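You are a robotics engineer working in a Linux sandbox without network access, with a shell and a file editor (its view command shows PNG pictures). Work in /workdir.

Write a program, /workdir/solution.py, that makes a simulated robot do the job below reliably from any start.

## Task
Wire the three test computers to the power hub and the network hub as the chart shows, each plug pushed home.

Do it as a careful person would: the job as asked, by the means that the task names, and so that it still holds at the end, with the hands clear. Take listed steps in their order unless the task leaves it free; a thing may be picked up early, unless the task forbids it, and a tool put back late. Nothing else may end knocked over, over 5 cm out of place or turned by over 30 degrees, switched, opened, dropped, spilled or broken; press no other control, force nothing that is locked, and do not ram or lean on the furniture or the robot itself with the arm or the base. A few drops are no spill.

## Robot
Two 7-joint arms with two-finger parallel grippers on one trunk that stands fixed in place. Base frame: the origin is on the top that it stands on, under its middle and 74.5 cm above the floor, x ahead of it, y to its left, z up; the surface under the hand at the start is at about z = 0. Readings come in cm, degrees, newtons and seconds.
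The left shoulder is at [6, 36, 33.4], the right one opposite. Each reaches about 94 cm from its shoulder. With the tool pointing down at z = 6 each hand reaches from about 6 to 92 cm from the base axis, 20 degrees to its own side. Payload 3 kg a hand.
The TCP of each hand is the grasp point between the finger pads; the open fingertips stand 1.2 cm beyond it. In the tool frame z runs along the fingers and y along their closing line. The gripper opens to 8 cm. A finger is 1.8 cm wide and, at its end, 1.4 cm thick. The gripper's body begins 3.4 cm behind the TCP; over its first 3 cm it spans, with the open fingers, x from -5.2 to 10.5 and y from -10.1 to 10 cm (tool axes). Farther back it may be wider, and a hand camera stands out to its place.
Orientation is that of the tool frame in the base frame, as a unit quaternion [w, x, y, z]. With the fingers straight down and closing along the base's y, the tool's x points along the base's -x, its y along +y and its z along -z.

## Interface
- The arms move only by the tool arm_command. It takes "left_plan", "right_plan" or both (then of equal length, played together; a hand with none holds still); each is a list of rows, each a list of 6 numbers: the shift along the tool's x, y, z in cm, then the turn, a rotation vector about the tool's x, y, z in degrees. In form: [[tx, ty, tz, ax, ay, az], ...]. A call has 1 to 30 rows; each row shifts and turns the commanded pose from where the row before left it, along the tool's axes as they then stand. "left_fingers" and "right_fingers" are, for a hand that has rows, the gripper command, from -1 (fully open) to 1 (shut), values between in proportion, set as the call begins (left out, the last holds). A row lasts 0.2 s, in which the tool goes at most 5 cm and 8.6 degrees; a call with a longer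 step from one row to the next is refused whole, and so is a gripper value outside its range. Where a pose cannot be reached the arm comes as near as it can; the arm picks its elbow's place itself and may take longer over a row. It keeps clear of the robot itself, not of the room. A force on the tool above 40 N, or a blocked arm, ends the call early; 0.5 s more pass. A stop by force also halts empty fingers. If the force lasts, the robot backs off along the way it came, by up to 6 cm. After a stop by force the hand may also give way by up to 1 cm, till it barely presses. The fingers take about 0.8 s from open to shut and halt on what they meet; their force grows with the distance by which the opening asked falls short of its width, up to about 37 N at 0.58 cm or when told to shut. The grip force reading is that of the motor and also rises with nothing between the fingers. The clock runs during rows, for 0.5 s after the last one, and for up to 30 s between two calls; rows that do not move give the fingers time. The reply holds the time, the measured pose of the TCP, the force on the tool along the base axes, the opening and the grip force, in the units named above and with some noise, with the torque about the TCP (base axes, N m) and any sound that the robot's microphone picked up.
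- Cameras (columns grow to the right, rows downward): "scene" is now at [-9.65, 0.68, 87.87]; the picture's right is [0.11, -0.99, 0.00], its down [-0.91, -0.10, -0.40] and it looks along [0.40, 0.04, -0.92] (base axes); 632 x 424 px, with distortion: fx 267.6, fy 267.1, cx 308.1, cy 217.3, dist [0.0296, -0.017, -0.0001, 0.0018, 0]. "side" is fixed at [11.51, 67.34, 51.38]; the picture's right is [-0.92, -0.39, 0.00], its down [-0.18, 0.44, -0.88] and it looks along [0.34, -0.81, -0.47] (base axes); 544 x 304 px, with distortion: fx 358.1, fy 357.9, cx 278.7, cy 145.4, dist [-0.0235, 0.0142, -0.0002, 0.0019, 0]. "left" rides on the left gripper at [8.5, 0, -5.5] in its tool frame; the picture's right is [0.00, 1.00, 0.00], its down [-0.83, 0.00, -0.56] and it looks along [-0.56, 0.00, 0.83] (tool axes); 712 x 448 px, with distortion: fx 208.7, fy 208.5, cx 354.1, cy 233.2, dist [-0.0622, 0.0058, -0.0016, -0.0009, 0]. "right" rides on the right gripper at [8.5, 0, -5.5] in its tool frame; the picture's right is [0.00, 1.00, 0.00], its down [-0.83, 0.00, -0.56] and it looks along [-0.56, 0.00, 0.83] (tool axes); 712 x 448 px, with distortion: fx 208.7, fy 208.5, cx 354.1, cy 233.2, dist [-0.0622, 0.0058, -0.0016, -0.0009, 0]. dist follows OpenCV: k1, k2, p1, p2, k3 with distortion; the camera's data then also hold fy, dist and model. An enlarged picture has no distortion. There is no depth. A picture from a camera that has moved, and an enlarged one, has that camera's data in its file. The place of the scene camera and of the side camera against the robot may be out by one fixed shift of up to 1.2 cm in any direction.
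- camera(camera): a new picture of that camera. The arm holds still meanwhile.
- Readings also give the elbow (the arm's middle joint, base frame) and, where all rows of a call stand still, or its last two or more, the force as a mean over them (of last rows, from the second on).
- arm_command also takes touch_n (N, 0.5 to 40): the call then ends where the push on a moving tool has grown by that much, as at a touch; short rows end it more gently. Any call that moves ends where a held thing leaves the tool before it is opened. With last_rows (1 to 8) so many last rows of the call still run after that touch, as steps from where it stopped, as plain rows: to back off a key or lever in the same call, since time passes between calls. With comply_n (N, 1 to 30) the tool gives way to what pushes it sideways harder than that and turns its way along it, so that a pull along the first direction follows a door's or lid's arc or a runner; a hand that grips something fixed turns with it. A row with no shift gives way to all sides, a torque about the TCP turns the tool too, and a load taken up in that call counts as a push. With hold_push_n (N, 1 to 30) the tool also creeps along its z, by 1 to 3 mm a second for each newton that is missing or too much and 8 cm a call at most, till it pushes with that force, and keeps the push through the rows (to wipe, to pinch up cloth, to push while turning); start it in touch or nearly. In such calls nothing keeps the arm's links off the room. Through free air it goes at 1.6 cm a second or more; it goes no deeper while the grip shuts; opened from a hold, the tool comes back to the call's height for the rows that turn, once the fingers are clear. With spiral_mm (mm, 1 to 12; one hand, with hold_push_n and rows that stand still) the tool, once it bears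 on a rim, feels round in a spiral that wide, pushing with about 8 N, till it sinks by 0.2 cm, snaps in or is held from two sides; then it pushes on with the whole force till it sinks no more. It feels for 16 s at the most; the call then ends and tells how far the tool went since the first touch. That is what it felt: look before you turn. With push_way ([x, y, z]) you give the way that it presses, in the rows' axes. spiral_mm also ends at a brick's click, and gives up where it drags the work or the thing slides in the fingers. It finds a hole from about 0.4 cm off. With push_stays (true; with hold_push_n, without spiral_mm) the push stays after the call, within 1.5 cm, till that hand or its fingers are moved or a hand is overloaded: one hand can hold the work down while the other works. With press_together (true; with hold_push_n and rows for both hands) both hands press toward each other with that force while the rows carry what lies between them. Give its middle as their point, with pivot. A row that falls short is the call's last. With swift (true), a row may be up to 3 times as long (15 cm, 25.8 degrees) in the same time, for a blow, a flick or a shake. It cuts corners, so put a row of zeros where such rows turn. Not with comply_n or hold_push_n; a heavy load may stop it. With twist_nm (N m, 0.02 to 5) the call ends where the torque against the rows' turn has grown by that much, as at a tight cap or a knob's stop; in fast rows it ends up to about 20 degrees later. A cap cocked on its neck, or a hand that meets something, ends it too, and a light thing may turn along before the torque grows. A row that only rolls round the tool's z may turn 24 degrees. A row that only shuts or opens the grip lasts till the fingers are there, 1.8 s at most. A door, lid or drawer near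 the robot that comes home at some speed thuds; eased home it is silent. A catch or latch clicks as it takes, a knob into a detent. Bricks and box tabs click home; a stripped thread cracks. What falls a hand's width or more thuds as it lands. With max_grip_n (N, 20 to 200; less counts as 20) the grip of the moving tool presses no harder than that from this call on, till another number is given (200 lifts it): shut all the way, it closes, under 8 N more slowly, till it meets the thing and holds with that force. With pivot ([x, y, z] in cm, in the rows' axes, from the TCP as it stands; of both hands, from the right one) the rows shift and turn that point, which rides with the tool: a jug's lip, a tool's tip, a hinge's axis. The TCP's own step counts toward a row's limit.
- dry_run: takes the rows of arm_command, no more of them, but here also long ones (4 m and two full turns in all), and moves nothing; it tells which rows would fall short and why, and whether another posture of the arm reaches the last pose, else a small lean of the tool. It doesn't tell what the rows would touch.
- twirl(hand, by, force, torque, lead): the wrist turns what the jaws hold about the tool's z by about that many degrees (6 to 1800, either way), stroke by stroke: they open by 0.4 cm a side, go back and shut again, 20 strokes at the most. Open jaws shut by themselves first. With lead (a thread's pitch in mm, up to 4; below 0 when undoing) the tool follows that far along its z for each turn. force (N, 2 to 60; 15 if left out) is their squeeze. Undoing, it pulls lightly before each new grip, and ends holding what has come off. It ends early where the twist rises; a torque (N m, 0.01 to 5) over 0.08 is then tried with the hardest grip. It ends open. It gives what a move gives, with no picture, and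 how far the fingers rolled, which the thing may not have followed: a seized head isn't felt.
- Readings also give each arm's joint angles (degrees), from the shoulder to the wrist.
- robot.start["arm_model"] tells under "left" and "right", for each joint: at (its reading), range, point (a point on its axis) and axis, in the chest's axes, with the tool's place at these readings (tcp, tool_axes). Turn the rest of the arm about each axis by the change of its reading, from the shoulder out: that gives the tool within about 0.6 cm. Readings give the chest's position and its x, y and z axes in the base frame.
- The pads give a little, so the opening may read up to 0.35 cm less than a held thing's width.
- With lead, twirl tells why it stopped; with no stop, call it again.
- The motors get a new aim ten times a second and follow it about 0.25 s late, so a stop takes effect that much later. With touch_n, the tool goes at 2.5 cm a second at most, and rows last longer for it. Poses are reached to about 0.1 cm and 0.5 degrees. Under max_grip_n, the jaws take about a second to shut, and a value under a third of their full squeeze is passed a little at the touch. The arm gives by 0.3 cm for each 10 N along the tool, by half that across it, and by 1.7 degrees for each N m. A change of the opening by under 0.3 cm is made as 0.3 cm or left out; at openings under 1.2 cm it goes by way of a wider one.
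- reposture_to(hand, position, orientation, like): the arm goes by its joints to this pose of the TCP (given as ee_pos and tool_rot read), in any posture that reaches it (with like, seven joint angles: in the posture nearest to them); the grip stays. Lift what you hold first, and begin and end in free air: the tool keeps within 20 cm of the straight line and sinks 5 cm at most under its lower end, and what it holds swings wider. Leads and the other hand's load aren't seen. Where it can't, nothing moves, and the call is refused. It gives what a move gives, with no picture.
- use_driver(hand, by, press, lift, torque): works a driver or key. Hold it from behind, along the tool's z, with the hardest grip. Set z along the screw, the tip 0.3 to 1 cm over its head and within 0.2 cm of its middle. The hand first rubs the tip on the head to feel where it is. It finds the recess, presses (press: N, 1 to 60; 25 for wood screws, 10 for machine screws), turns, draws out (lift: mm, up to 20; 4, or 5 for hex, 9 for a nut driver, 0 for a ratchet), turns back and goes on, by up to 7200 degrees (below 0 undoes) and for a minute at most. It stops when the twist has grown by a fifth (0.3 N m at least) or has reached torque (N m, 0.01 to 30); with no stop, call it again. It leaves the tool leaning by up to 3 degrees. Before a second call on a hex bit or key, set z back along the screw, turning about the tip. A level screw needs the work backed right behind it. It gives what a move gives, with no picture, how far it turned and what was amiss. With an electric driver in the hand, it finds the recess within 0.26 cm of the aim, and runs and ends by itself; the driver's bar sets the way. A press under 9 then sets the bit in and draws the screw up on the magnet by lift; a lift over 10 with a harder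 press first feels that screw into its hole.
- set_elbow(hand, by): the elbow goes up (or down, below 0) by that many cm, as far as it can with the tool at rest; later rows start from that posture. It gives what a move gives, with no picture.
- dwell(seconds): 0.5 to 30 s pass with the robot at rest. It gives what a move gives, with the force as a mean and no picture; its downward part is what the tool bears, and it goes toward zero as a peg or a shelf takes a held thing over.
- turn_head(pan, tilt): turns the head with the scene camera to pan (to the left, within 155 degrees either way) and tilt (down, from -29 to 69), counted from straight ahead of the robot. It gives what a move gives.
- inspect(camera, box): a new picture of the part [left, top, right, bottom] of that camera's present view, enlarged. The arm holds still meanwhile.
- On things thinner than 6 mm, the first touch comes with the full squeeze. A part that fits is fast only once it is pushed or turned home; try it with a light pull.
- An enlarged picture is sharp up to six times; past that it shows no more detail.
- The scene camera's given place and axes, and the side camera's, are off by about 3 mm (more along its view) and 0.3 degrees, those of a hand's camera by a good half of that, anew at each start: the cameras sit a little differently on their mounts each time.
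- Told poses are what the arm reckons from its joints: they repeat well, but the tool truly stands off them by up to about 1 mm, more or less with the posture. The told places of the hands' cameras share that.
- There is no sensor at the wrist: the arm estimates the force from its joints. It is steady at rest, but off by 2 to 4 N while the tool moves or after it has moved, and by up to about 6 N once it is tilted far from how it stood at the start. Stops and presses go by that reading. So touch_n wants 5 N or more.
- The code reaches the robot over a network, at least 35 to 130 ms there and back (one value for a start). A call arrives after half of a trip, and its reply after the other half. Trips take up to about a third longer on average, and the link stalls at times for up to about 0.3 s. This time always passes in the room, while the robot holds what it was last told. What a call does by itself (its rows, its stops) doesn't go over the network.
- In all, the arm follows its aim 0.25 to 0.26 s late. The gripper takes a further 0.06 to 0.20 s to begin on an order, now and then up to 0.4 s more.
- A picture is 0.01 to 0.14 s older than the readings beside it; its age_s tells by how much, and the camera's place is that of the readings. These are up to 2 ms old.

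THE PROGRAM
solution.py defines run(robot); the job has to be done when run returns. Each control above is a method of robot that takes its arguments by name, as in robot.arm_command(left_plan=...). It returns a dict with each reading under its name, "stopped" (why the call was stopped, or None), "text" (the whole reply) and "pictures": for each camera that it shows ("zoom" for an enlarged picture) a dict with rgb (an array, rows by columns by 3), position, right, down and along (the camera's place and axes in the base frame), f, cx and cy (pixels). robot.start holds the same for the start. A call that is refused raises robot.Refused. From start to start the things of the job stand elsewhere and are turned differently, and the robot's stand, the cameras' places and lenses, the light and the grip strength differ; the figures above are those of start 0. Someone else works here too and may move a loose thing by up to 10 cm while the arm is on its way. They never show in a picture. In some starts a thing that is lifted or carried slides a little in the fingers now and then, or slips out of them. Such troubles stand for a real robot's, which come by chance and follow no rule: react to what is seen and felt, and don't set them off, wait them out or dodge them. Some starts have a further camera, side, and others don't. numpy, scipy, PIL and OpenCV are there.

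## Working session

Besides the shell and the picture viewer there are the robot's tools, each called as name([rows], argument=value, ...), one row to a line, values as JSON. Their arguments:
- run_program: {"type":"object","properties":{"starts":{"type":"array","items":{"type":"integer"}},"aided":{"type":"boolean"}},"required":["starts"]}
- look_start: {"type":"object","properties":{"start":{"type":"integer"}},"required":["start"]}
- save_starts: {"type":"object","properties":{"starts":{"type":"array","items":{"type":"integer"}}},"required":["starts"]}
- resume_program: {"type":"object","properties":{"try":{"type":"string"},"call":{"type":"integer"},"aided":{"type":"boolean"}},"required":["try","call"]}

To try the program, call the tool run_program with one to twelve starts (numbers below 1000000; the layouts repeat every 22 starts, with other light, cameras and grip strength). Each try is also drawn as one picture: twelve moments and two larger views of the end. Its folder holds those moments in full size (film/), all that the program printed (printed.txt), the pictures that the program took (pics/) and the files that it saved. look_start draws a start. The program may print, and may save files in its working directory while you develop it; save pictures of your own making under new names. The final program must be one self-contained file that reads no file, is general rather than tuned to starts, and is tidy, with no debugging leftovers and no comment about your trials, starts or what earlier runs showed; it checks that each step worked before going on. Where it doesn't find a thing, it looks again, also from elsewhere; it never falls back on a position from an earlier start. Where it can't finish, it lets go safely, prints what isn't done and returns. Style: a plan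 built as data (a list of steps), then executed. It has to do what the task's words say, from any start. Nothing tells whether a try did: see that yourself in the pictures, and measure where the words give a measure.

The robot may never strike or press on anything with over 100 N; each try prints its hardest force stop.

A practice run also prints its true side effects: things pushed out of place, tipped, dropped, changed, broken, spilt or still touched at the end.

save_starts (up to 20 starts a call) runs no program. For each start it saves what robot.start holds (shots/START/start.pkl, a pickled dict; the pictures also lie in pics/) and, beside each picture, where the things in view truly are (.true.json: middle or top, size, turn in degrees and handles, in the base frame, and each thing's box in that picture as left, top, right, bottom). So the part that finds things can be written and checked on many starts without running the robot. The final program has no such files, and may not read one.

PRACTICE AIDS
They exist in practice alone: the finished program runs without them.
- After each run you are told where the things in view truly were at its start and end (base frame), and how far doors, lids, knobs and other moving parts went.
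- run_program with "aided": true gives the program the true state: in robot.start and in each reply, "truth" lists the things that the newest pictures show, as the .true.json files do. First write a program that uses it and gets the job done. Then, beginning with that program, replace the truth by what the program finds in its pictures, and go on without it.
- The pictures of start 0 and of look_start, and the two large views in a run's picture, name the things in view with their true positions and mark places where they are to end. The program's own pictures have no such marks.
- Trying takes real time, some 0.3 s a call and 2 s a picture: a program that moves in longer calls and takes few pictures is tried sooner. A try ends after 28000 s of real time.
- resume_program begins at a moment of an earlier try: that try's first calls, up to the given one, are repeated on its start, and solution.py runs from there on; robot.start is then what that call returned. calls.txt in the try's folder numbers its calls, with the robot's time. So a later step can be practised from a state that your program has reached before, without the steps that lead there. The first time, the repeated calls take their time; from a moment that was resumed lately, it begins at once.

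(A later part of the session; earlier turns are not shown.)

```bash
cd /workdir; ls; ls dev dev/parts; wc -l dev/parts/*.py; cat dev/build.sh; cat dev/parts/10_geom.py dev/parts/70_hand.py
```

```text
__pycache__
dev
pics
runs
shots
solution.py
start0
tmp
dev:
b.py
base.py
build.sh
exp1.py
exp2.py
exp3.py
exp4.py
exp5.py
exphead.py
harness.py
k2.py
kin.py
parts
q.py
s.py
t.py
u.py
v1.py

dev/parts:
10_geom.py
20_fingers.py
30_rig.py
35_chart.py
40_leads.py
50_grasp.py
70_hand.py
80_job.py
  181 dev/parts/10_geom.py
   25 dev/parts/20_fingers.py
   72 dev/parts/30_rig.py
  104 dev/parts/35_chart.py
  270 dev/parts/40_leads.py
  186 dev/parts/50_grasp.py
  115 dev/parts/70_hand.py
  377 dev/parts/80_job.py
 1330 total
#!/bin/bash
cd /workdir; if [ "$1" = final ]; then cat dev/parts/*.py > solution.py; else cat dev/parts/*.py dev/harness.py $@ > solution.py; fi; python -m py_compile solution.py && wc -l solution.py
"""Wires the three test computers to the power hub and the network hub as the chart shows.

Lengths are in cm, angles in degrees and forces in N, in the base frame unless said otherwise.
"""
import itertools
from collections import namedtuple

import cv2
import numpy as np
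from scipy import ndimage, optimize
from scipy.spatial.transform import Rotation

UP = np.array([0.0, 0.0, 1.0])
TOOL_DOWN = np.diag([-1.0, 1.0, -1.0])
CAMERA_PLACE = np.array([8.5, 0.0, -5.5])
CAMERA_AXES = np.array([[0.0, 1.0, 0.0], [-0.8266, 0.0, -0.5628], [-0.5628, 0.0, 0.8266]])


# ------------------------------------------------------------------ geometry

def turn(yaw=0.0, pitch=0.0, roll=0.0):
    """Axes (forward, left, up) of a thing headed at yaw, nose up by pitch, rolled about its length."""
    return Rotation.from_euler("ZYX", [yaw, -pitch, roll], degrees=True).as_matrix()


def tool_axes(yaw=0.0, pitch=0.0, roll=0.0):
    """Axes of a tool that points down with its camera behind; pitch swings the fingers forward."""
    return turn(yaw, 0.0, roll) @ turn(0.0, pitch) @ TOOL_DOWN


def heading(yaw):
    return turn(yaw)[:, 0]


def yaw_of(vector):
    return float(np.degrees(np.arctan2(vector[1], vector[0])))


def wrap(angle):
    return (angle + 180.0) % 360.0 - 180.0


def unit(vectors):
    return vectors / (np.linalg.norm(vectors, axis=-1, keepdims=True) + 1e-12)


def at_height(point, z):
    return np.array([point[0], point[1], z])


def smoothstep(value, low, high):
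    return np.clip((value - low) / (high - low), 0.0, 1.0)


# ------------------------------------------------------------------ pictures

def sample(image, uv):
    """Values of an image at an array of pixel positions."""
    flat = np.asarray(uv, np.float32).reshape(-1, 2)
    padded = np.zeros((-(-len(flat) // 1024) * 1024, 2), np.float32)
    padded[:len(flat)] = flat
    values = cv2.remap(image, padded.reshape(-1, 1024, 2), None, cv2.INTER_LINEAR,
                       borderMode=cv2.BORDER_REPLICATE)
    values = values.reshape(len(padded), *image.shape[2:])[:len(flat)]
    return values.reshape(*np.shape(uv)[:-1], *image.shape[2:])


class View:
    """A picture with the place and the lens of its camera; of a hand camera, also with the tool's pose."""

    def __init__(self, picture, shift=(0.0, 0.0, 0.0)):
        self.rgb = np.asarray(picture["rgb"], np.float32)
        self.axes = np.array([picture["right"], picture["down"], picture["along"]], float)
        self.tool = self.axes.T @ CAMERA_AXES
        self.tcp = np.asarray(picture["position"], float) - self.tool @ CAMERA_PLACE
        self.eye = np.asarray(picture["position"], float) + self.tool @ shift
        self.focal = np.array([picture["f"], picture.get("fy", picture["f"])], float)
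        self.centre = np.array([picture["cx"], picture["cy"]], float)
        self.dist = np.asarray(picture.get("dist", np.zeros(5)), float)
        self.size = np.array(self.rgb.shape[1::-1])

    def project(self, points):
        local = (np.asarray(points, float) - self.eye) @ self.axes.T
        xy = local[..., :2] / np.maximum(local[..., 2:], 1e-3)
        if self.dist.any():
            k1, k2, p1, p2, k3 = self.dist
            x, y = xy[..., 0], xy[..., 1]
            r2 = np.minimum(x * x + y * y, 9.0)
            radial = 1 + r2 * (k1 + r2 * (k2 + r2 * k3))
            xy = np.stack([x * radial + 2 * p1 * x * y + p2 * (r2 + 2 * x * x),
                           y * radial + p1 * (r2 + 2 * y * y) + 2 * p2 * x * y], -1)
        return xy * self.focal + self.centre

    def rays(self, uv):
        """Directions of the pixels of an enlarged picture, which has no distortion."""
        xy = (np.asarray(uv, float) - self.centre) / self.focal
        return unit(xy @ self.axes[:2] + self.axes[2])

    def holds(self, uv, margin=0):
        return ((uv >= margin) & (uv <= self.size - 1 - margin)).all(-1)

    def pixels_per_cm(self, point):
        return self.focal[0] / ((np.asarray(point) - self.eye) @ self.axes[2])

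    def grey(self, blur=0.8):
        return cv2.GaussianBlur(self.rgb.mean(-1), (0, 0), blur)


def find_steps(image, uv, normals, reach):
    """Where along each normal the image rises most steeply: (offset in pixels, steepness)."""
    steps = np.arange(-np.ceil(reach) - 1, np.ceil(reach) + 1.25, 0.5)
    tangents = normals[:, ::-1] * [1, -1]
    lines = uv[:, None] + steps[:, None] * normals[:, None]
    profile = sum(sample(image, lines + k * tangents[:, None]) for k in (-1.5, 0.0, 1.5)) / 3
    slope = profile[:, 2:] - profile[:, :-2]
    nearness = 1 - 0.4 * (steps[2:-2] / (reach + 1)) ** 2
    best = 1 + np.argmax(slope[:, 1:-1] * nearness, 1)
    before, peak, after = (slope[np.arange(len(uv)), best + k] for k in (-1, 0, 1))
    fine = np.clip(0.5 * (before - after) / np.minimum(before - 2 * peak + after, -1e-6), -1, 1)
    return steps[1:-1][best] + 0.5 * fine, peak


Edges = namedtuple("Edges", "view image points normals")


def fit_edges(outline, place, start, spread, reaches, least):
    """Moves a model until its edges lie on those of the pictures.

    outline(params) lists Edges: points in the model's own frame, and picture normals along which
    the image rises there. place(params, points) puts such points into the base frame. spread is
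    how far each parameter may be from start, reaches are the search widths (cm) round by round,
    and least is the faintest step that counts. Returns the parameters and the share of the edge
    points that were found where the model has them.
    """
    params, share = np.array(start, float), 0.0
    for reach in reaches:
        found, total = [], 0
        for view, image, points, normals in outline(params):
            placed = place(params, points)
            uv = view.project(placed)
            inside = view.holds(uv, 3)
            if not inside.any():
                continue
            scale = view.pixels_per_cm(placed.mean(0))
            offset, steep = find_steps(image, uv[inside], normals[inside], max(reach * scale, 2.0))
            keep = steep > least
            normals = normals[inside][keep]
            found.append((view, points[inside][keep], normals, uv[inside][keep] + offset[keep, None] * normals, scale))
            total += inside.sum()
        if sum(len(item[1]) for item in found) < 8:
            return params, 0.0

        def misses(values):
            return np.concatenate([((view.project(place(values, points)) - goal) * normals).sum(1) / scale
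                                   for view, points, normals, goal, scale in found])

        tolerance = max(reach / 4, 0.012)
        for _ in range(5):
            miss = misses(params)
            nudges = np.diag(np.asarray(spread) * 1e-3)
            slope = np.stack([(misses(params + nudge) - miss) / 1e-3 for nudge in nudges], 1)
            weight = 1 / (1 + (miss / tolerance) ** 2) ** 2 / (3 * tolerance) ** 2
            step = np.linalg.solve(slope.T @ (slope * weight[:, None]) + np.eye(len(params)),
                                   -slope.T @ (weight * miss) - (params - start) / spread)
            params = params + step * spread
        share = float((np.abs(misses(params)) < 0.03).sum() / total)
    return params, share


def segment(a, b, count):
    """Points spread along a line, with its direction at each."""
    a, b = np.asarray(a, float), np.asarray(b, float)
    return a + np.linspace(0, 1, count)[:, None] * (b - a), np.tile(unit(b - a), (count, 1))


def picture_normals(view, points, tangents, toward):
    """Picture normals of edges in space, each pointing to the side where `toward` leads."""
    uv = view.project(points)
    normals = unit(view.project(points + 0.01 * tangents) - uv)[:, ::-1] * [1, -1]
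    return normals * np.sign(((view.project(points + 0.01 * toward) - uv) * normals).sum(1))[:, None]



# ------------------------------------------------------------------ the hands

STILL = [0.0] * 6


class Hand:
    """One arm: keeps the pose it was last told, moves it along straight lines and takes its pictures."""

    def __init__(self, robot, name):
        self.robot, self.name = robot, name
        self.side = 1.0 if name == "left" else -1.0
        self.shoulder = (np.array(robot.start["chest position"], float)
                         + np.array(robot.start["arm_model"][name]["point"][1]) @ robot.start["chest axes"])
        self.lens = robot.start["pictures"][name]
        self.shift, self.sounds = np.zeros(3), []
        self.aim = Pose(None, 0.0, 0.0)
        self.read(robot.start)
        self.take_measured()

    def read(self, reply):
        w, x, y, z = reply[f"{self.name}_tool_rot"]
        self.tcp = np.array(reply[f"{self.name}_ee_pos"], float)
        self.axes = Rotation.from_quat([x, y, z, w]).as_matrix()
        self.opening = float(reply[f"{self.name}_grip_width"])
        self.joints = reply[f"{self.name}_joint angles"]
        self.stopped = reply.get("stopped")
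        self.sounds += [sound for sound in ("snap", "pop") if sound in str(reply.get("heard"))]

    def take_measured(self):
        """Takes the measured pose for the one last told."""
        yaw, pitch, _ = Rotation.from_matrix(self.axes @ TOOL_DOWN).as_euler("ZYX", degrees=True)
        self.aim, self.aim_axes = Pose(self.tcp, self.aim.yaw + wrap(yaw - self.aim.yaw), -pitch), self.axes

    def command(self, rows, opening=None, **options):
        if opening is not None:
            options[f"{self.name}_fingers"] = float(np.clip(1 - opening / 4, -1, 1))
        self.read(self.robot.arm_command(**{f"{self.name}_plan": rows}, **options))

    def waypoints(self, poses, stride):
        points, last = [], self.aim
        for pose in poses:
            turning = np.hypot(pose.yaw - last.yaw, pose.pitch - last.pitch)
            count = int(np.ceil(max(np.linalg.norm(pose.place - last.place) / stride, turning / 7.0, 1e-6)))
            points += [Pose(*(a + (b - a) * k / count for a, b in zip(last, pose))) for k in range(1, count + 1)]
            last = pose
        return points

    def rows_to(self, points):
        rows, place, axes = [], self.aim.place, self.aim_axes
        for point in points:
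            spin = Rotation.from_matrix(axes.T @ tool_axes(point.yaw, point.pitch)).as_rotvec(degrees=True)
            spin *= min(1.0, 8.4 / (np.linalg.norm(spin) + 1e-9))
            rows.append([float(v) for v in (*(axes.T @ (point.place - place)), *spin)])
            place, axes = point.place, axes @ Rotation.from_rotvec(spin, degrees=True).as_matrix()
        return rows, axes

    def move(self, *poses, stride=4.0, rest=0, opening=None, loaded=False, **options):
        """Goes through poses in straight lines and tells whether it got to the last.

        A loaded hand gives way, so its measured pose says nothing about the one it was told.
        """
        points = self.waypoints(poses, stride)
        for first in range(0, len(points), 28):
            part, start = points[first:first + 28], self.aim
            rows, axes = self.rows_to(part)
            self.command(rows + [STILL] * (rest if part[-1] is points[-1] else 0), opening, **options)
            self.aim, self.aim_axes = part[-1], axes
            if self.stopped:
                self.take_measured()
                if "on the row's line" in self.stopped and np.allclose(start[1:], part[-1][1:]) and len(poses) == 1:
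                    way = unit(part[-1].place - start.place)
                    self.aim = start._replace(place=start.place + ((self.tcp - start.place) @ way) * way)
                    self.aim_axes = axes
                return False
        off = np.linalg.norm(self.tcp - self.aim.place)
        skew = np.degrees(Rotation.from_matrix(self.axes.T @ self.aim_axes).magnitude())
        if not loaded and (off > (0.09 if rest else 0.4) or skew > (0.7 if rest else 2.0)):
            self.take_measured()
        return loaded or (off < 0.8 and skew < 4.0)

    def shift_by(self, offset, **options):
        return self.move(self.aim._replace(place=self.aim.place + offset), **options)

    def rise_to(self, z, **options):
        return self.aim.place[2] >= z or self.shift_by((z - self.aim.place[2]) * UP, **options)

    def straighten(self):
        """Brings the elbow back over the line from the shoulder to the hand, from which it creeps away."""
        if abs(self.joints[2]) > 12:
            bearing = yaw_of(self.tcp - 20.7 * self.axes[:, 2] - self.shoulder)
            like = [bearing, self.joints[1], 0.0, self.joints[3], 0.0, self.joints[5], bearing - self.aim.yaw]
            x, y, z, w = map(float, Rotation.from_matrix(self.aim_axes).as_quat())
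            self.read(self.robot.reposture_to(hand=self.name, position=self.aim.place.tolist(),
                                              orientation=[w, x, y, z], like=list(map(float, like))))
            self.take_measured()

    def set_fingers(self, opening):
        self.command([STILL] * 4, opening)

    def look(self, point, zoom):
        """A picture of the hand's camera, enlarged round a point."""
        right, down, along = CAMERA_AXES @ self.axes.T
        whole = View({**self.lens, "position": self.tcp + self.axes @ CAMERA_PLACE,
                      "right": right, "down": down, "along": along}, self.shift)
        half = whole.size / zoom / 2
        middle = np.clip(whole.project(point), half, whole.size - half)
        box = [int(round(v)) for v in (*(middle - half), *(middle + half))]
        return View(self.robot.inspect(camera=self.name, box=box)["pictures"]["zoom"], self.shift)


def camera_pose(eye, yaw, pitch):
    """The hand's pose that puts its camera at a place."""
    return Pose(eye - tool_axes(yaw, pitch) @ CAMERA_PLACE, yaw, pitch)
```

```bash
cd /workdir; cat dev/parts/80_job.py
```

```text
# ------------------------------------------------------------------ the order of the wires

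def hanging_course(rig, wire):
    """Roughly where a wire will lie once both its plugs are in."""
    a, b = (socket.y for socket in wire.sockets)
    depth = np.sqrt(2 * (CABLE_LENGTH / np.pi) ** 2 - ((a - b) / 2) ** 2)
    angle = np.linspace(0, np.pi, 40)
    local = np.stack([-BODY - RELIEF - depth * np.sin(angle), (a + b) / 2 + (a - b) / 2 * np.cos(angle), 0 * angle], 1)
    return on_rig(rig, local)[:, :2]


def in_the_way(course, lead):
    """How much a cable along a course would hinder taking the plugs of a lead."""
    return sum(smoothstep(np.linalg.norm(course - plug.xy, axis=1).min(), 3.6, 2.0) for plug in lead)


def middle_of(lead):
    return (lead[0].xy + lead[1].xy) / 2


def order_wires(rig, wires, leads):
    """The wires in the order that leaves the fewest plugs under cables, each with where its lead lies."""
    courses = {wire: hanging_course(rig, wire) for wire in wires}
    loose = {(a, b): in_the_way(np.concatenate([plug.cable[:33] for plug in a] + [[plug.xy for plug in a]]), b)
             for a, b in itertools.permutations(leads, 2)}
    hung = {(wire, lead): in_the_way(courses[wire], lead) for wire in wires for lead in leads}
    far = {(wire, lead): np.linalg.norm(courses[wire].mean(0) - middle_of(lead)) for wire in wires for lead in leads}

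    def trouble(order):
        order = [(wire, lead) for wire, lead in order if lead]
        return (sum(hung[wire, later] + 1.5 * loose[later, lead]
                    for (wire, lead), (_, later) in itertools.combinations(order, 2))
                + sum((far[wire, lead] / 25) ** 2 for wire, lead in order))

    shares = []
    for colour in sorted({wire.colour for wire in wires}):
        own, found = [wire for wire in wires if wire.colour == colour], [l for l in leads if l[0].colour == colour]
        found = (found + [None] * len(own))[:len(own)]
        shares.append([list(zip(own, share)) for share in itertools.permutations(found)])
    best = min((order for share in itertools.product(*shares) for order in itertools.permutations(sum(share, []))),
               key=trouble)
    return [(wire, lead and middle_of(lead)) for wire, lead in sorted(best, key=lambda item: item[1] is None)]


# ------------------------------------------------------------------ the job

End = namedtuple("End", "plug socket trouble")


class Job:
    """The state of the work, and the steps that advance it; each step tells whether it worked."""

    VIEWPOINTS = ((-14.0, -1.0), (-9.0, 9.0), (-9.0, -9.0), (-17.0, 5.0))

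    def __init__(self, robot):
        self.robot = robot
        self.hands = [Hand(robot, name) for name in ("left", "right")]
        self.hand = self.rig = self.wires = None
        self.seated = {}

    @property
    def room(self):
        return Room(self.rig, self.hand.shoulder, self.seated)

    def over_rig(self, x, y, z, pitch=0.0):
        return Pose(at_height(on_rig(self.rig, [x, y, 0.0]), z), self.rig[3], pitch)

    def look_from(self, eye, pitch):
        """Brings the camera to a place, facing the rig."""
        pose = camera_pose(eye, self.rig[3], pitch)
        self.hand.rise_to(TRAVEL_Z + 1.5)
        return self.hand.move(pose, rest=1)

    # -------------------------------------------------------------- getting ready

    def find_rig(self):
        self.rig = spot_rig(View(self.robot.start["pictures"]["scene"]))
        for pan in (0.0, -30.0, 30.0):
            if self.rig is None:
                for hand in self.hands:
                    hand.move(Pose(np.array([35.0, 40.0 * hand.side, 42.0]), 0.0, 0.0))
                self.robot.turn_head(pan=pan, tilt=60.0)
                self.rig = spot_rig(View(self.robot.camera(camera="scene")["pictures"]["scene"]))
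        return self.rig is not None

    def choose_hand(self):
        """The arm nearer the rig does the work; the other one moves aside."""
        self.hand, idle = self.hands if self.rig[1] > 0 else self.hands[::-1]
        idle.rise_to(32.0)
        idle.move(Pose(idle.shoulder + [35.0, 15.0 * idle.side, 9.0], 0.0, 0.0))
        self.hand.rise_to(32.0)
        return self.hand.move(self.over_rig(-5.0, 0.0, 32.0), opening=8.0)

    def measure_sockets(self):
        """Calibrates the camera on the open fingers, then fits the rig to the rims of its sockets."""
        hand, middle = self.hand, [socket for socket in SOCKETS.values() if abs(socket.y) < 11]

        def look(y, back, zoom):
            hand.move(self.over_rig(-back, y, 10.0), rest=2)
            return hand.look(on_rig(self.rig, [0.0, y, 0.5]), zoom)

        for y, back in ((0.0, 3.0), (2.0, 4.5), (-3.0, 2.0)):
            shift = camera_shift(look(y, back, 2.2), hand.opening)
            hand.shift = hand.shift if shift is None else shift
            view = look(y, back, 2.2)
            rig, share = fit_rims([view], search_rims(view, self.rig, middle), middle, [1, 1, 1, 2])
            if share > 0.5:
                views = [view, look(17.0, back, 3.0), look(-17.0, back, 3.0)]
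                rig, share = fit_rims(views, rig, list(SOCKETS.values()), [1, 1, 1, 2])
                if share > 0.5:
                    self.rig = rig
                    return True
        return False

    def read_wiring(self):
        for x, y, z in ((3.0, 0.0, 36.0), (0.0, 3.0, 33.0), (5.0, -3.0, 40.0), (-4.0, 0.0, 36.0)):
            self.hand.move(self.over_rig(-3.0, y, z), self.over_rig(x, y, z), rest=1)
            self.wires = read_chart(self.hand.look(on_rig(self.rig, [14.0, 0.0, 5.0]), 2.2), self.rig)
            if self.wires:
                return True
        return False

    # -------------------------------------------------------------- looking

    def survey(self, viewpoint=0):
        """The map of the whole bench in front of the rig."""
        x, y = self.VIEWPOINTS[viewpoint % len(self.VIEWPOINTS)]
        self.look_from(at_height(on_rig(self.rig, [x, y, 0.0]), 45.0), -25.0)
        self.hand.straighten()
        views = [self.hand.look(at_height(on_rig(self.rig, [-17.0, side, 0.0]), 0.0), 2.45) for side in (14.0, -14.0)]
        return Bench(views, self.rig, on_rig(self.rig, [-18.0, 0.0, 0.0]), (22.0, 42.0))

    def loose_leads(self, bench, colour):
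        wires = [wire for wire in self.wires if wire.colour == colour and not self.joined(wire)]
        anchors = [socket for wire in wires for socket in wire.sockets if socket in self.seated]
        return find_leads(bench, colour, len(wires), anchors, self.seated) if wires else []

    def joined(self, wire):
        return all(socket in self.seated for socket in wire.sockets)

    def look_closely(self, plug):
        """The map round a plug from straight above, and the plug on it; None for a plug that has gone."""
        middle = at_height(plug.xy - 1.5 * heading(plug.yaw)[:2], 0.0)
        for pitch, ahead in itertools.product((-25.0, -35.0), (0.0, 3.0, 6.0)):
            eye = middle + ahead * unit(at_height(middle - self.hand.shoulder, 0.0)) + 21 * UP
            if self.room.reaches(camera_pose(eye, self.rig[3], pitch)):
                break
        self.look_from(eye, pitch)
        bench = Bench([self.hand.look(middle, 2.4)], self.rig, middle, (12.0, 14.0), 0.05)
        close = refine_plug(bench, plug)
        return bench, close

    # -------------------------------------------------------------- one wire

    def loose_ends(self, wire, leads, near):
        """The plugs that could go in next, each with its socket and the trouble that its move means, least first.

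        The move should open the fold of the lead a little, and not cross the other end.
        """
        anchored = [a for a, b in leads if b.socket in wire.sockets]
        free = [lead for lead in leads if not lead[1].socket]
        empty = sorted((socket for socket in wire.sockets if socket not in self.seated), key=lambda socket: -socket.y)
        if len(empty) == 1 or not free:
            return [End(plug, empty[0], 0.0) for plug in anchored]
        lead = min(free, key=lambda lead: 0 if near is None else np.linalg.norm(middle_of(lead) - near))
        left = turn(self.rig[3] + 90)[:2, 0]
        plugs = sorted(lead, key=lambda plug: -plug.width if wire.colour == "black" else -plug.xy @ left)
        if wire.colour == "black":
            empty.sort(key=lambda socket: socket.kind)
        ends = []
        for plug, socket in zip(plugs, empty):
            gap = (socket.y - in_rig(self.rig, at_height(plug.partner.xy, 0.0))[1]) * self.side_of(wire, socket)
            ends.append(End(plug, socket, 0.4 * max(4.0 - gap, 0.0) + 0.06 * max(gap - 12.0, 0.0)))
        return sorted(ends, key=lambda end: end.trouble)

    @staticmethod
    def side_of(wire, socket):
        return np.sign(2 * socket.y - sum(end.y for end in wire.sockets))

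    def choose_end(self, ends, failures):
        """Looks closely at the ends that may be the best to take; returns that end, as seen closely, and its grasp."""
        best, least = None, np.inf
        for end in ends:
            if end.trouble + 1.5 < least:
                close, plug = self.look_closely(end.plug)
                grasp = plug and choose_grasp(close, self.room, plug, end.socket, failures)
                if grasp and end.trouble + grasp.cost < least:
                    best, least = (end, plug, grasp), end.trouble + grasp.cost
        return best

    def connect(self, wire, near):
        """Plugs in both ends of a wire, moving a plug to a better place first where it lies badly."""
        failures, misses = [], 0
        for _ in range(10):
            if self.joined(wire) or misses > len(self.VIEWPOINTS):
                break
            self.check_after_pop()
            bench = self.survey(misses)
            choice = self.choose_end(self.loose_ends(wire, self.loose_leads(bench, wire.colour), near), failures)
            if not choice:
                misses += 1
                continue
            end, plug, grasp = choice
            near = middle_of((plug, plug.partner))
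            if not self.pick_up(plug, grasp, failures):
                continue
            lift = self.hand.tcp[2] - grasp.pose.place[2]
            fits = [socket for socket in sorted(wire.sockets, key=lambda socket: socket != end.socket)
                    if socket not in self.seated and grasp.direct
                    and abs(self.hand.opening + 0.07 - SHAPES[socket.kind].width) < 0.09]
            if grasp.leave:
                self.hand.move(grasp.leave, stride=0.6, touch_n=9.0)
            if fits and self.push_in(fits[0], grasp, lift):
                self.seated[fits[0]] = wire.colour
            else:
                failures += [] if grasp.direct else [plug.xy]
                rest = choose_rest(bench, self.room, end.plug, grasp, self.side_of(wire, end.socket), failures)
                self.put_down(rest or grasp.pose, 2.0 if grasp.direct and not fits else 0.0)
        return self.joined(wire)

    def pick_up(self, plug, grasp, failures):
        """Takes hold as planned, and tells whether something of the right thickness is in the fingers."""
        hand, pose, on_cable = self.hand, grasp.pose, grasp.behind > TAIL
        hand.rise_to(TRAVEL_Z)
        hand.move(pose._replace(place=at_height(pose.place, TRAVEL_Z + 1)), opening=grasp.opening, rest=1)
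        spot = at_height(pose.place, 0.5)
        if not still_there(Bench([hand.look(spot, 3.0)], self.rig, spot, (6.0, 6.0), 0.05), plug, grasp):
            return False
        if grasp.entry:
            hand.move(grasp.entry._replace(place=at_height(grasp.entry.place, TRAVEL_Z)), opening=0.0, rest=3)
            if hand.move(grasp.entry, stride=0.5, touch_n=9.0):
                hand.move(pose._replace(place=pose.place + SWEEP_LIFT * UP), stride=0.4, touch_n=9.0)
            hand.set_fingers(grasp.opening)
        else:
            hand.move(pose._replace(place=pose.place + 3.8 * UP), stride=1.0)
        if not hand.stopped:
            hand.move(pose._replace(place=pose.place - 0.05 * on_cable * UP), stride=0.3, touch_n=9.0)
        if np.linalg.norm(hand.tcp - pose.place) < 0.45:
            hand.set_fingers(0.0)
            widest = CABLE if on_cable else SHAPES["patch" if plug.colour != "black" else "flat"].width
            if (0.12 if on_cable else 0.7) < hand.opening < widest + 0.04:
                return True
            hand.set_fingers(grasp.opening)
        failures.append(pose.place[:2])
        hand.rise_to(TRAVEL_Z, stride=1.0)
        return False

    def carry(self, pose):
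        """Takes what the hand holds over the other cables to above a pose; tells whether it still holds it."""
        hand, width = self.hand, self.hand.opening
        hand.rise_to(TRAVEL_Z, stride=1.5)
        hand.move(pose._replace(place=at_height(pose.place, TRAVEL_Z)), stride=1.5, rest=1)
        return hand.opening > 0.6 * width

    def put_down(self, pose, drop):
        hand = self.hand
        if hand.opening > 0.15 and self.carry(pose):
            hand.move(pose._replace(place=pose.place + (drop + 0.1) * UP), stride=0.5, touch_n=9.0)
        hand.set_fingers(hand.opening + 1.2)
        hand.rise_to(TRAVEL_Z, stride=2.0)

    def push_in(self, socket, grasp, lift):
        """Pushes the held plug home and lets go. A miss is felt round in a spiral, a jam is eased by tilting."""
        hand, shape, forward, offset = self.hand, SHAPES[socket.kind], heading(self.rig[3]), lift * UP

        def pose(depth, tilt=0.0):
            planned = pushing_pose(self.rig, socket, grasp.pose.pitch, grasp.behind, depth, tilt)
            return planned._replace(place=planned.place + offset)

        def snapped():
            return hand.sounds[heard:][-1:] == ["snap"]

        if not self.carry(pose(-0.9)) or not hand.move(pose(-0.9), stride=0.5, touch_n=12.0):
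            return False
        heard, width = len(hand.sounds), hand.opening
        for tilt in (0.0, 6.0, -6.0, 12.0, -12.0):
            for _ in range(2):
                hand.move(pose(-0.7, tilt), stride=0.5, rest=2)
            hand.move(pose(shape.tip + 0.9, tilt), stride=0.2, touch_n=24.0, loaded=True)
            if not snapped():
                hand.shift_by(-0.1 * forward, loaded=True)
                hand.command([STILL] * 2, hold_push_n=25.0, spiral_mm=5.0, push_way=list(map(float, hand.axes.T @ forward)))
            hand.take_measured() if hand.stopped else None
            if snapped():
                self.let_go(shape)
                return True
            miss = hand.tcp - pose(0.0, tilt).place
            depth = miss @ forward
            hand.shift_by(-(depth + 0.7) * forward, stride=0.4)
            if depth < 0.15 or hand.opening < 0.6 * width:
                break
            offset = offset + miss - depth * forward
        return False

    def let_go(self, shape):
        """Eases the push on a plug in its socket, opens just enough and rises."""
        hand, forward = self.hand, heading(self.rig[3])
        hand.shift_by(((hand.tcp - hand.aim.place) @ forward) * forward, loaded=True)
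        hand.set_fingers(shape.width + 0.45)
        hand.shift_by(4.0 * UP - 0.2 * forward, stride=1.0)

    # -------------------------------------------------------------- checking

    def press_home(self, socket):
        """Feels for the plug in a socket and presses it home; tells whether it is there."""
        hand, shape, forward = self.hand, SHAPES[socket.kind], heading(self.rig[3])
        pose = finger_pose((socket_place(self.rig, socket) - (BODY / 2 + 0.3) * forward)[:2], self.rig[3], 6.0)
        pose = pose._replace(place=pose.place + (self.rig[2] - shape.height / 2) * UP)
        hand.rise_to(TRAVEL_Z + 1)
        hand.move(pose._replace(place=at_height(pose.place, TRAVEL_Z + 1)), opening=shape.width + 0.5, rest=2)
        hand.move(pose, stride=0.3, touch_n=9.0)
        hand.set_fingers(0.0)
        present = hand.opening > 0.7
        if present:
            hand.shift_by(1.4 * forward, stride=0.2, touch_n=20.0, loaded=True)
        self.let_go(shape)
        return present

    def check_after_pop(self):
        """Finds out which plugs have come out, if any were heard to."""
        pops = self.hand.sounds.count("pop")
        if pops:
            self.hand.sounds.clear()
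            self.check_seats(pops)

    def check_seats(self, pops=0):
        """Feels for the plugs that don't show in their sockets; if fewer are missing than popped, for all."""
        bench, count = self.survey(), len(self.seated)
        for socket in sorted(self.seated, key=lambda socket: shows_seated(bench, socket, self.seated[socket])):
            doubtful = shows_seated(bench, socket, self.seated[socket]) < 0.75 or count - len(self.seated) < pops
            if doubtful and not self.press_home(socket):
                del self.seated[socket]

    # -------------------------------------------------------------- the end

    def plan_wiring(self):
        self.check_after_pop()
        self.check_seats()
        if all(map(self.joined, self.wires)):
            return []
        bench = self.survey()
        leads = [lead for colour in ("black",) + COLOURS for lead in self.loose_leads(bench, colour) if not lead[1].socket]
        return order_wires(self.rig, [wire for wire in self.wires if not self.joined(wire)], leads)

    def stand_clear(self):
        if self.hand:
            self.hand.set_fingers(max(self.hand.opening + 0.4, 1.9))
            self.hand.rise_to(TRAVEL_Z + 3)
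            self.hand.move(self.over_rig(-6.0, 0.0, 32.0))


Step = namedtuple("Step", "what action arguments")


def run(robot):
    job = Job(robot)
    preparation = [Step("find the rig", job.find_rig, ()),
                   Step("bring a hand over the rig", job.choose_hand, ()),
                   Step("measure the sockets", job.measure_sockets, ()),
                   Step("read the chart", job.read_wiring, ())]
    for step in preparation:
        if not step.action(*step.arguments):
            job.stand_clear()
            print(f"Nothing is wired: could not {step.what}.")
            return
    for _ in range(4):
        plan = [Step(f"join {wire.sockets[0].name} to {wire.sockets[1].name}", job.connect, (wire, near))
                for wire, near in job.plan_wiring()]
        if not plan:
            break
        for step in plan:
            step.action(*step.arguments)
    job.stand_clear()
    undone = [f"Not done: {a.name} to {b.name}." for _, (a, b) in job.wires if not {a, b} <= set(job.seated)]
    print("\n".join(undone) or "All six leads are in as the chart shows.")
```

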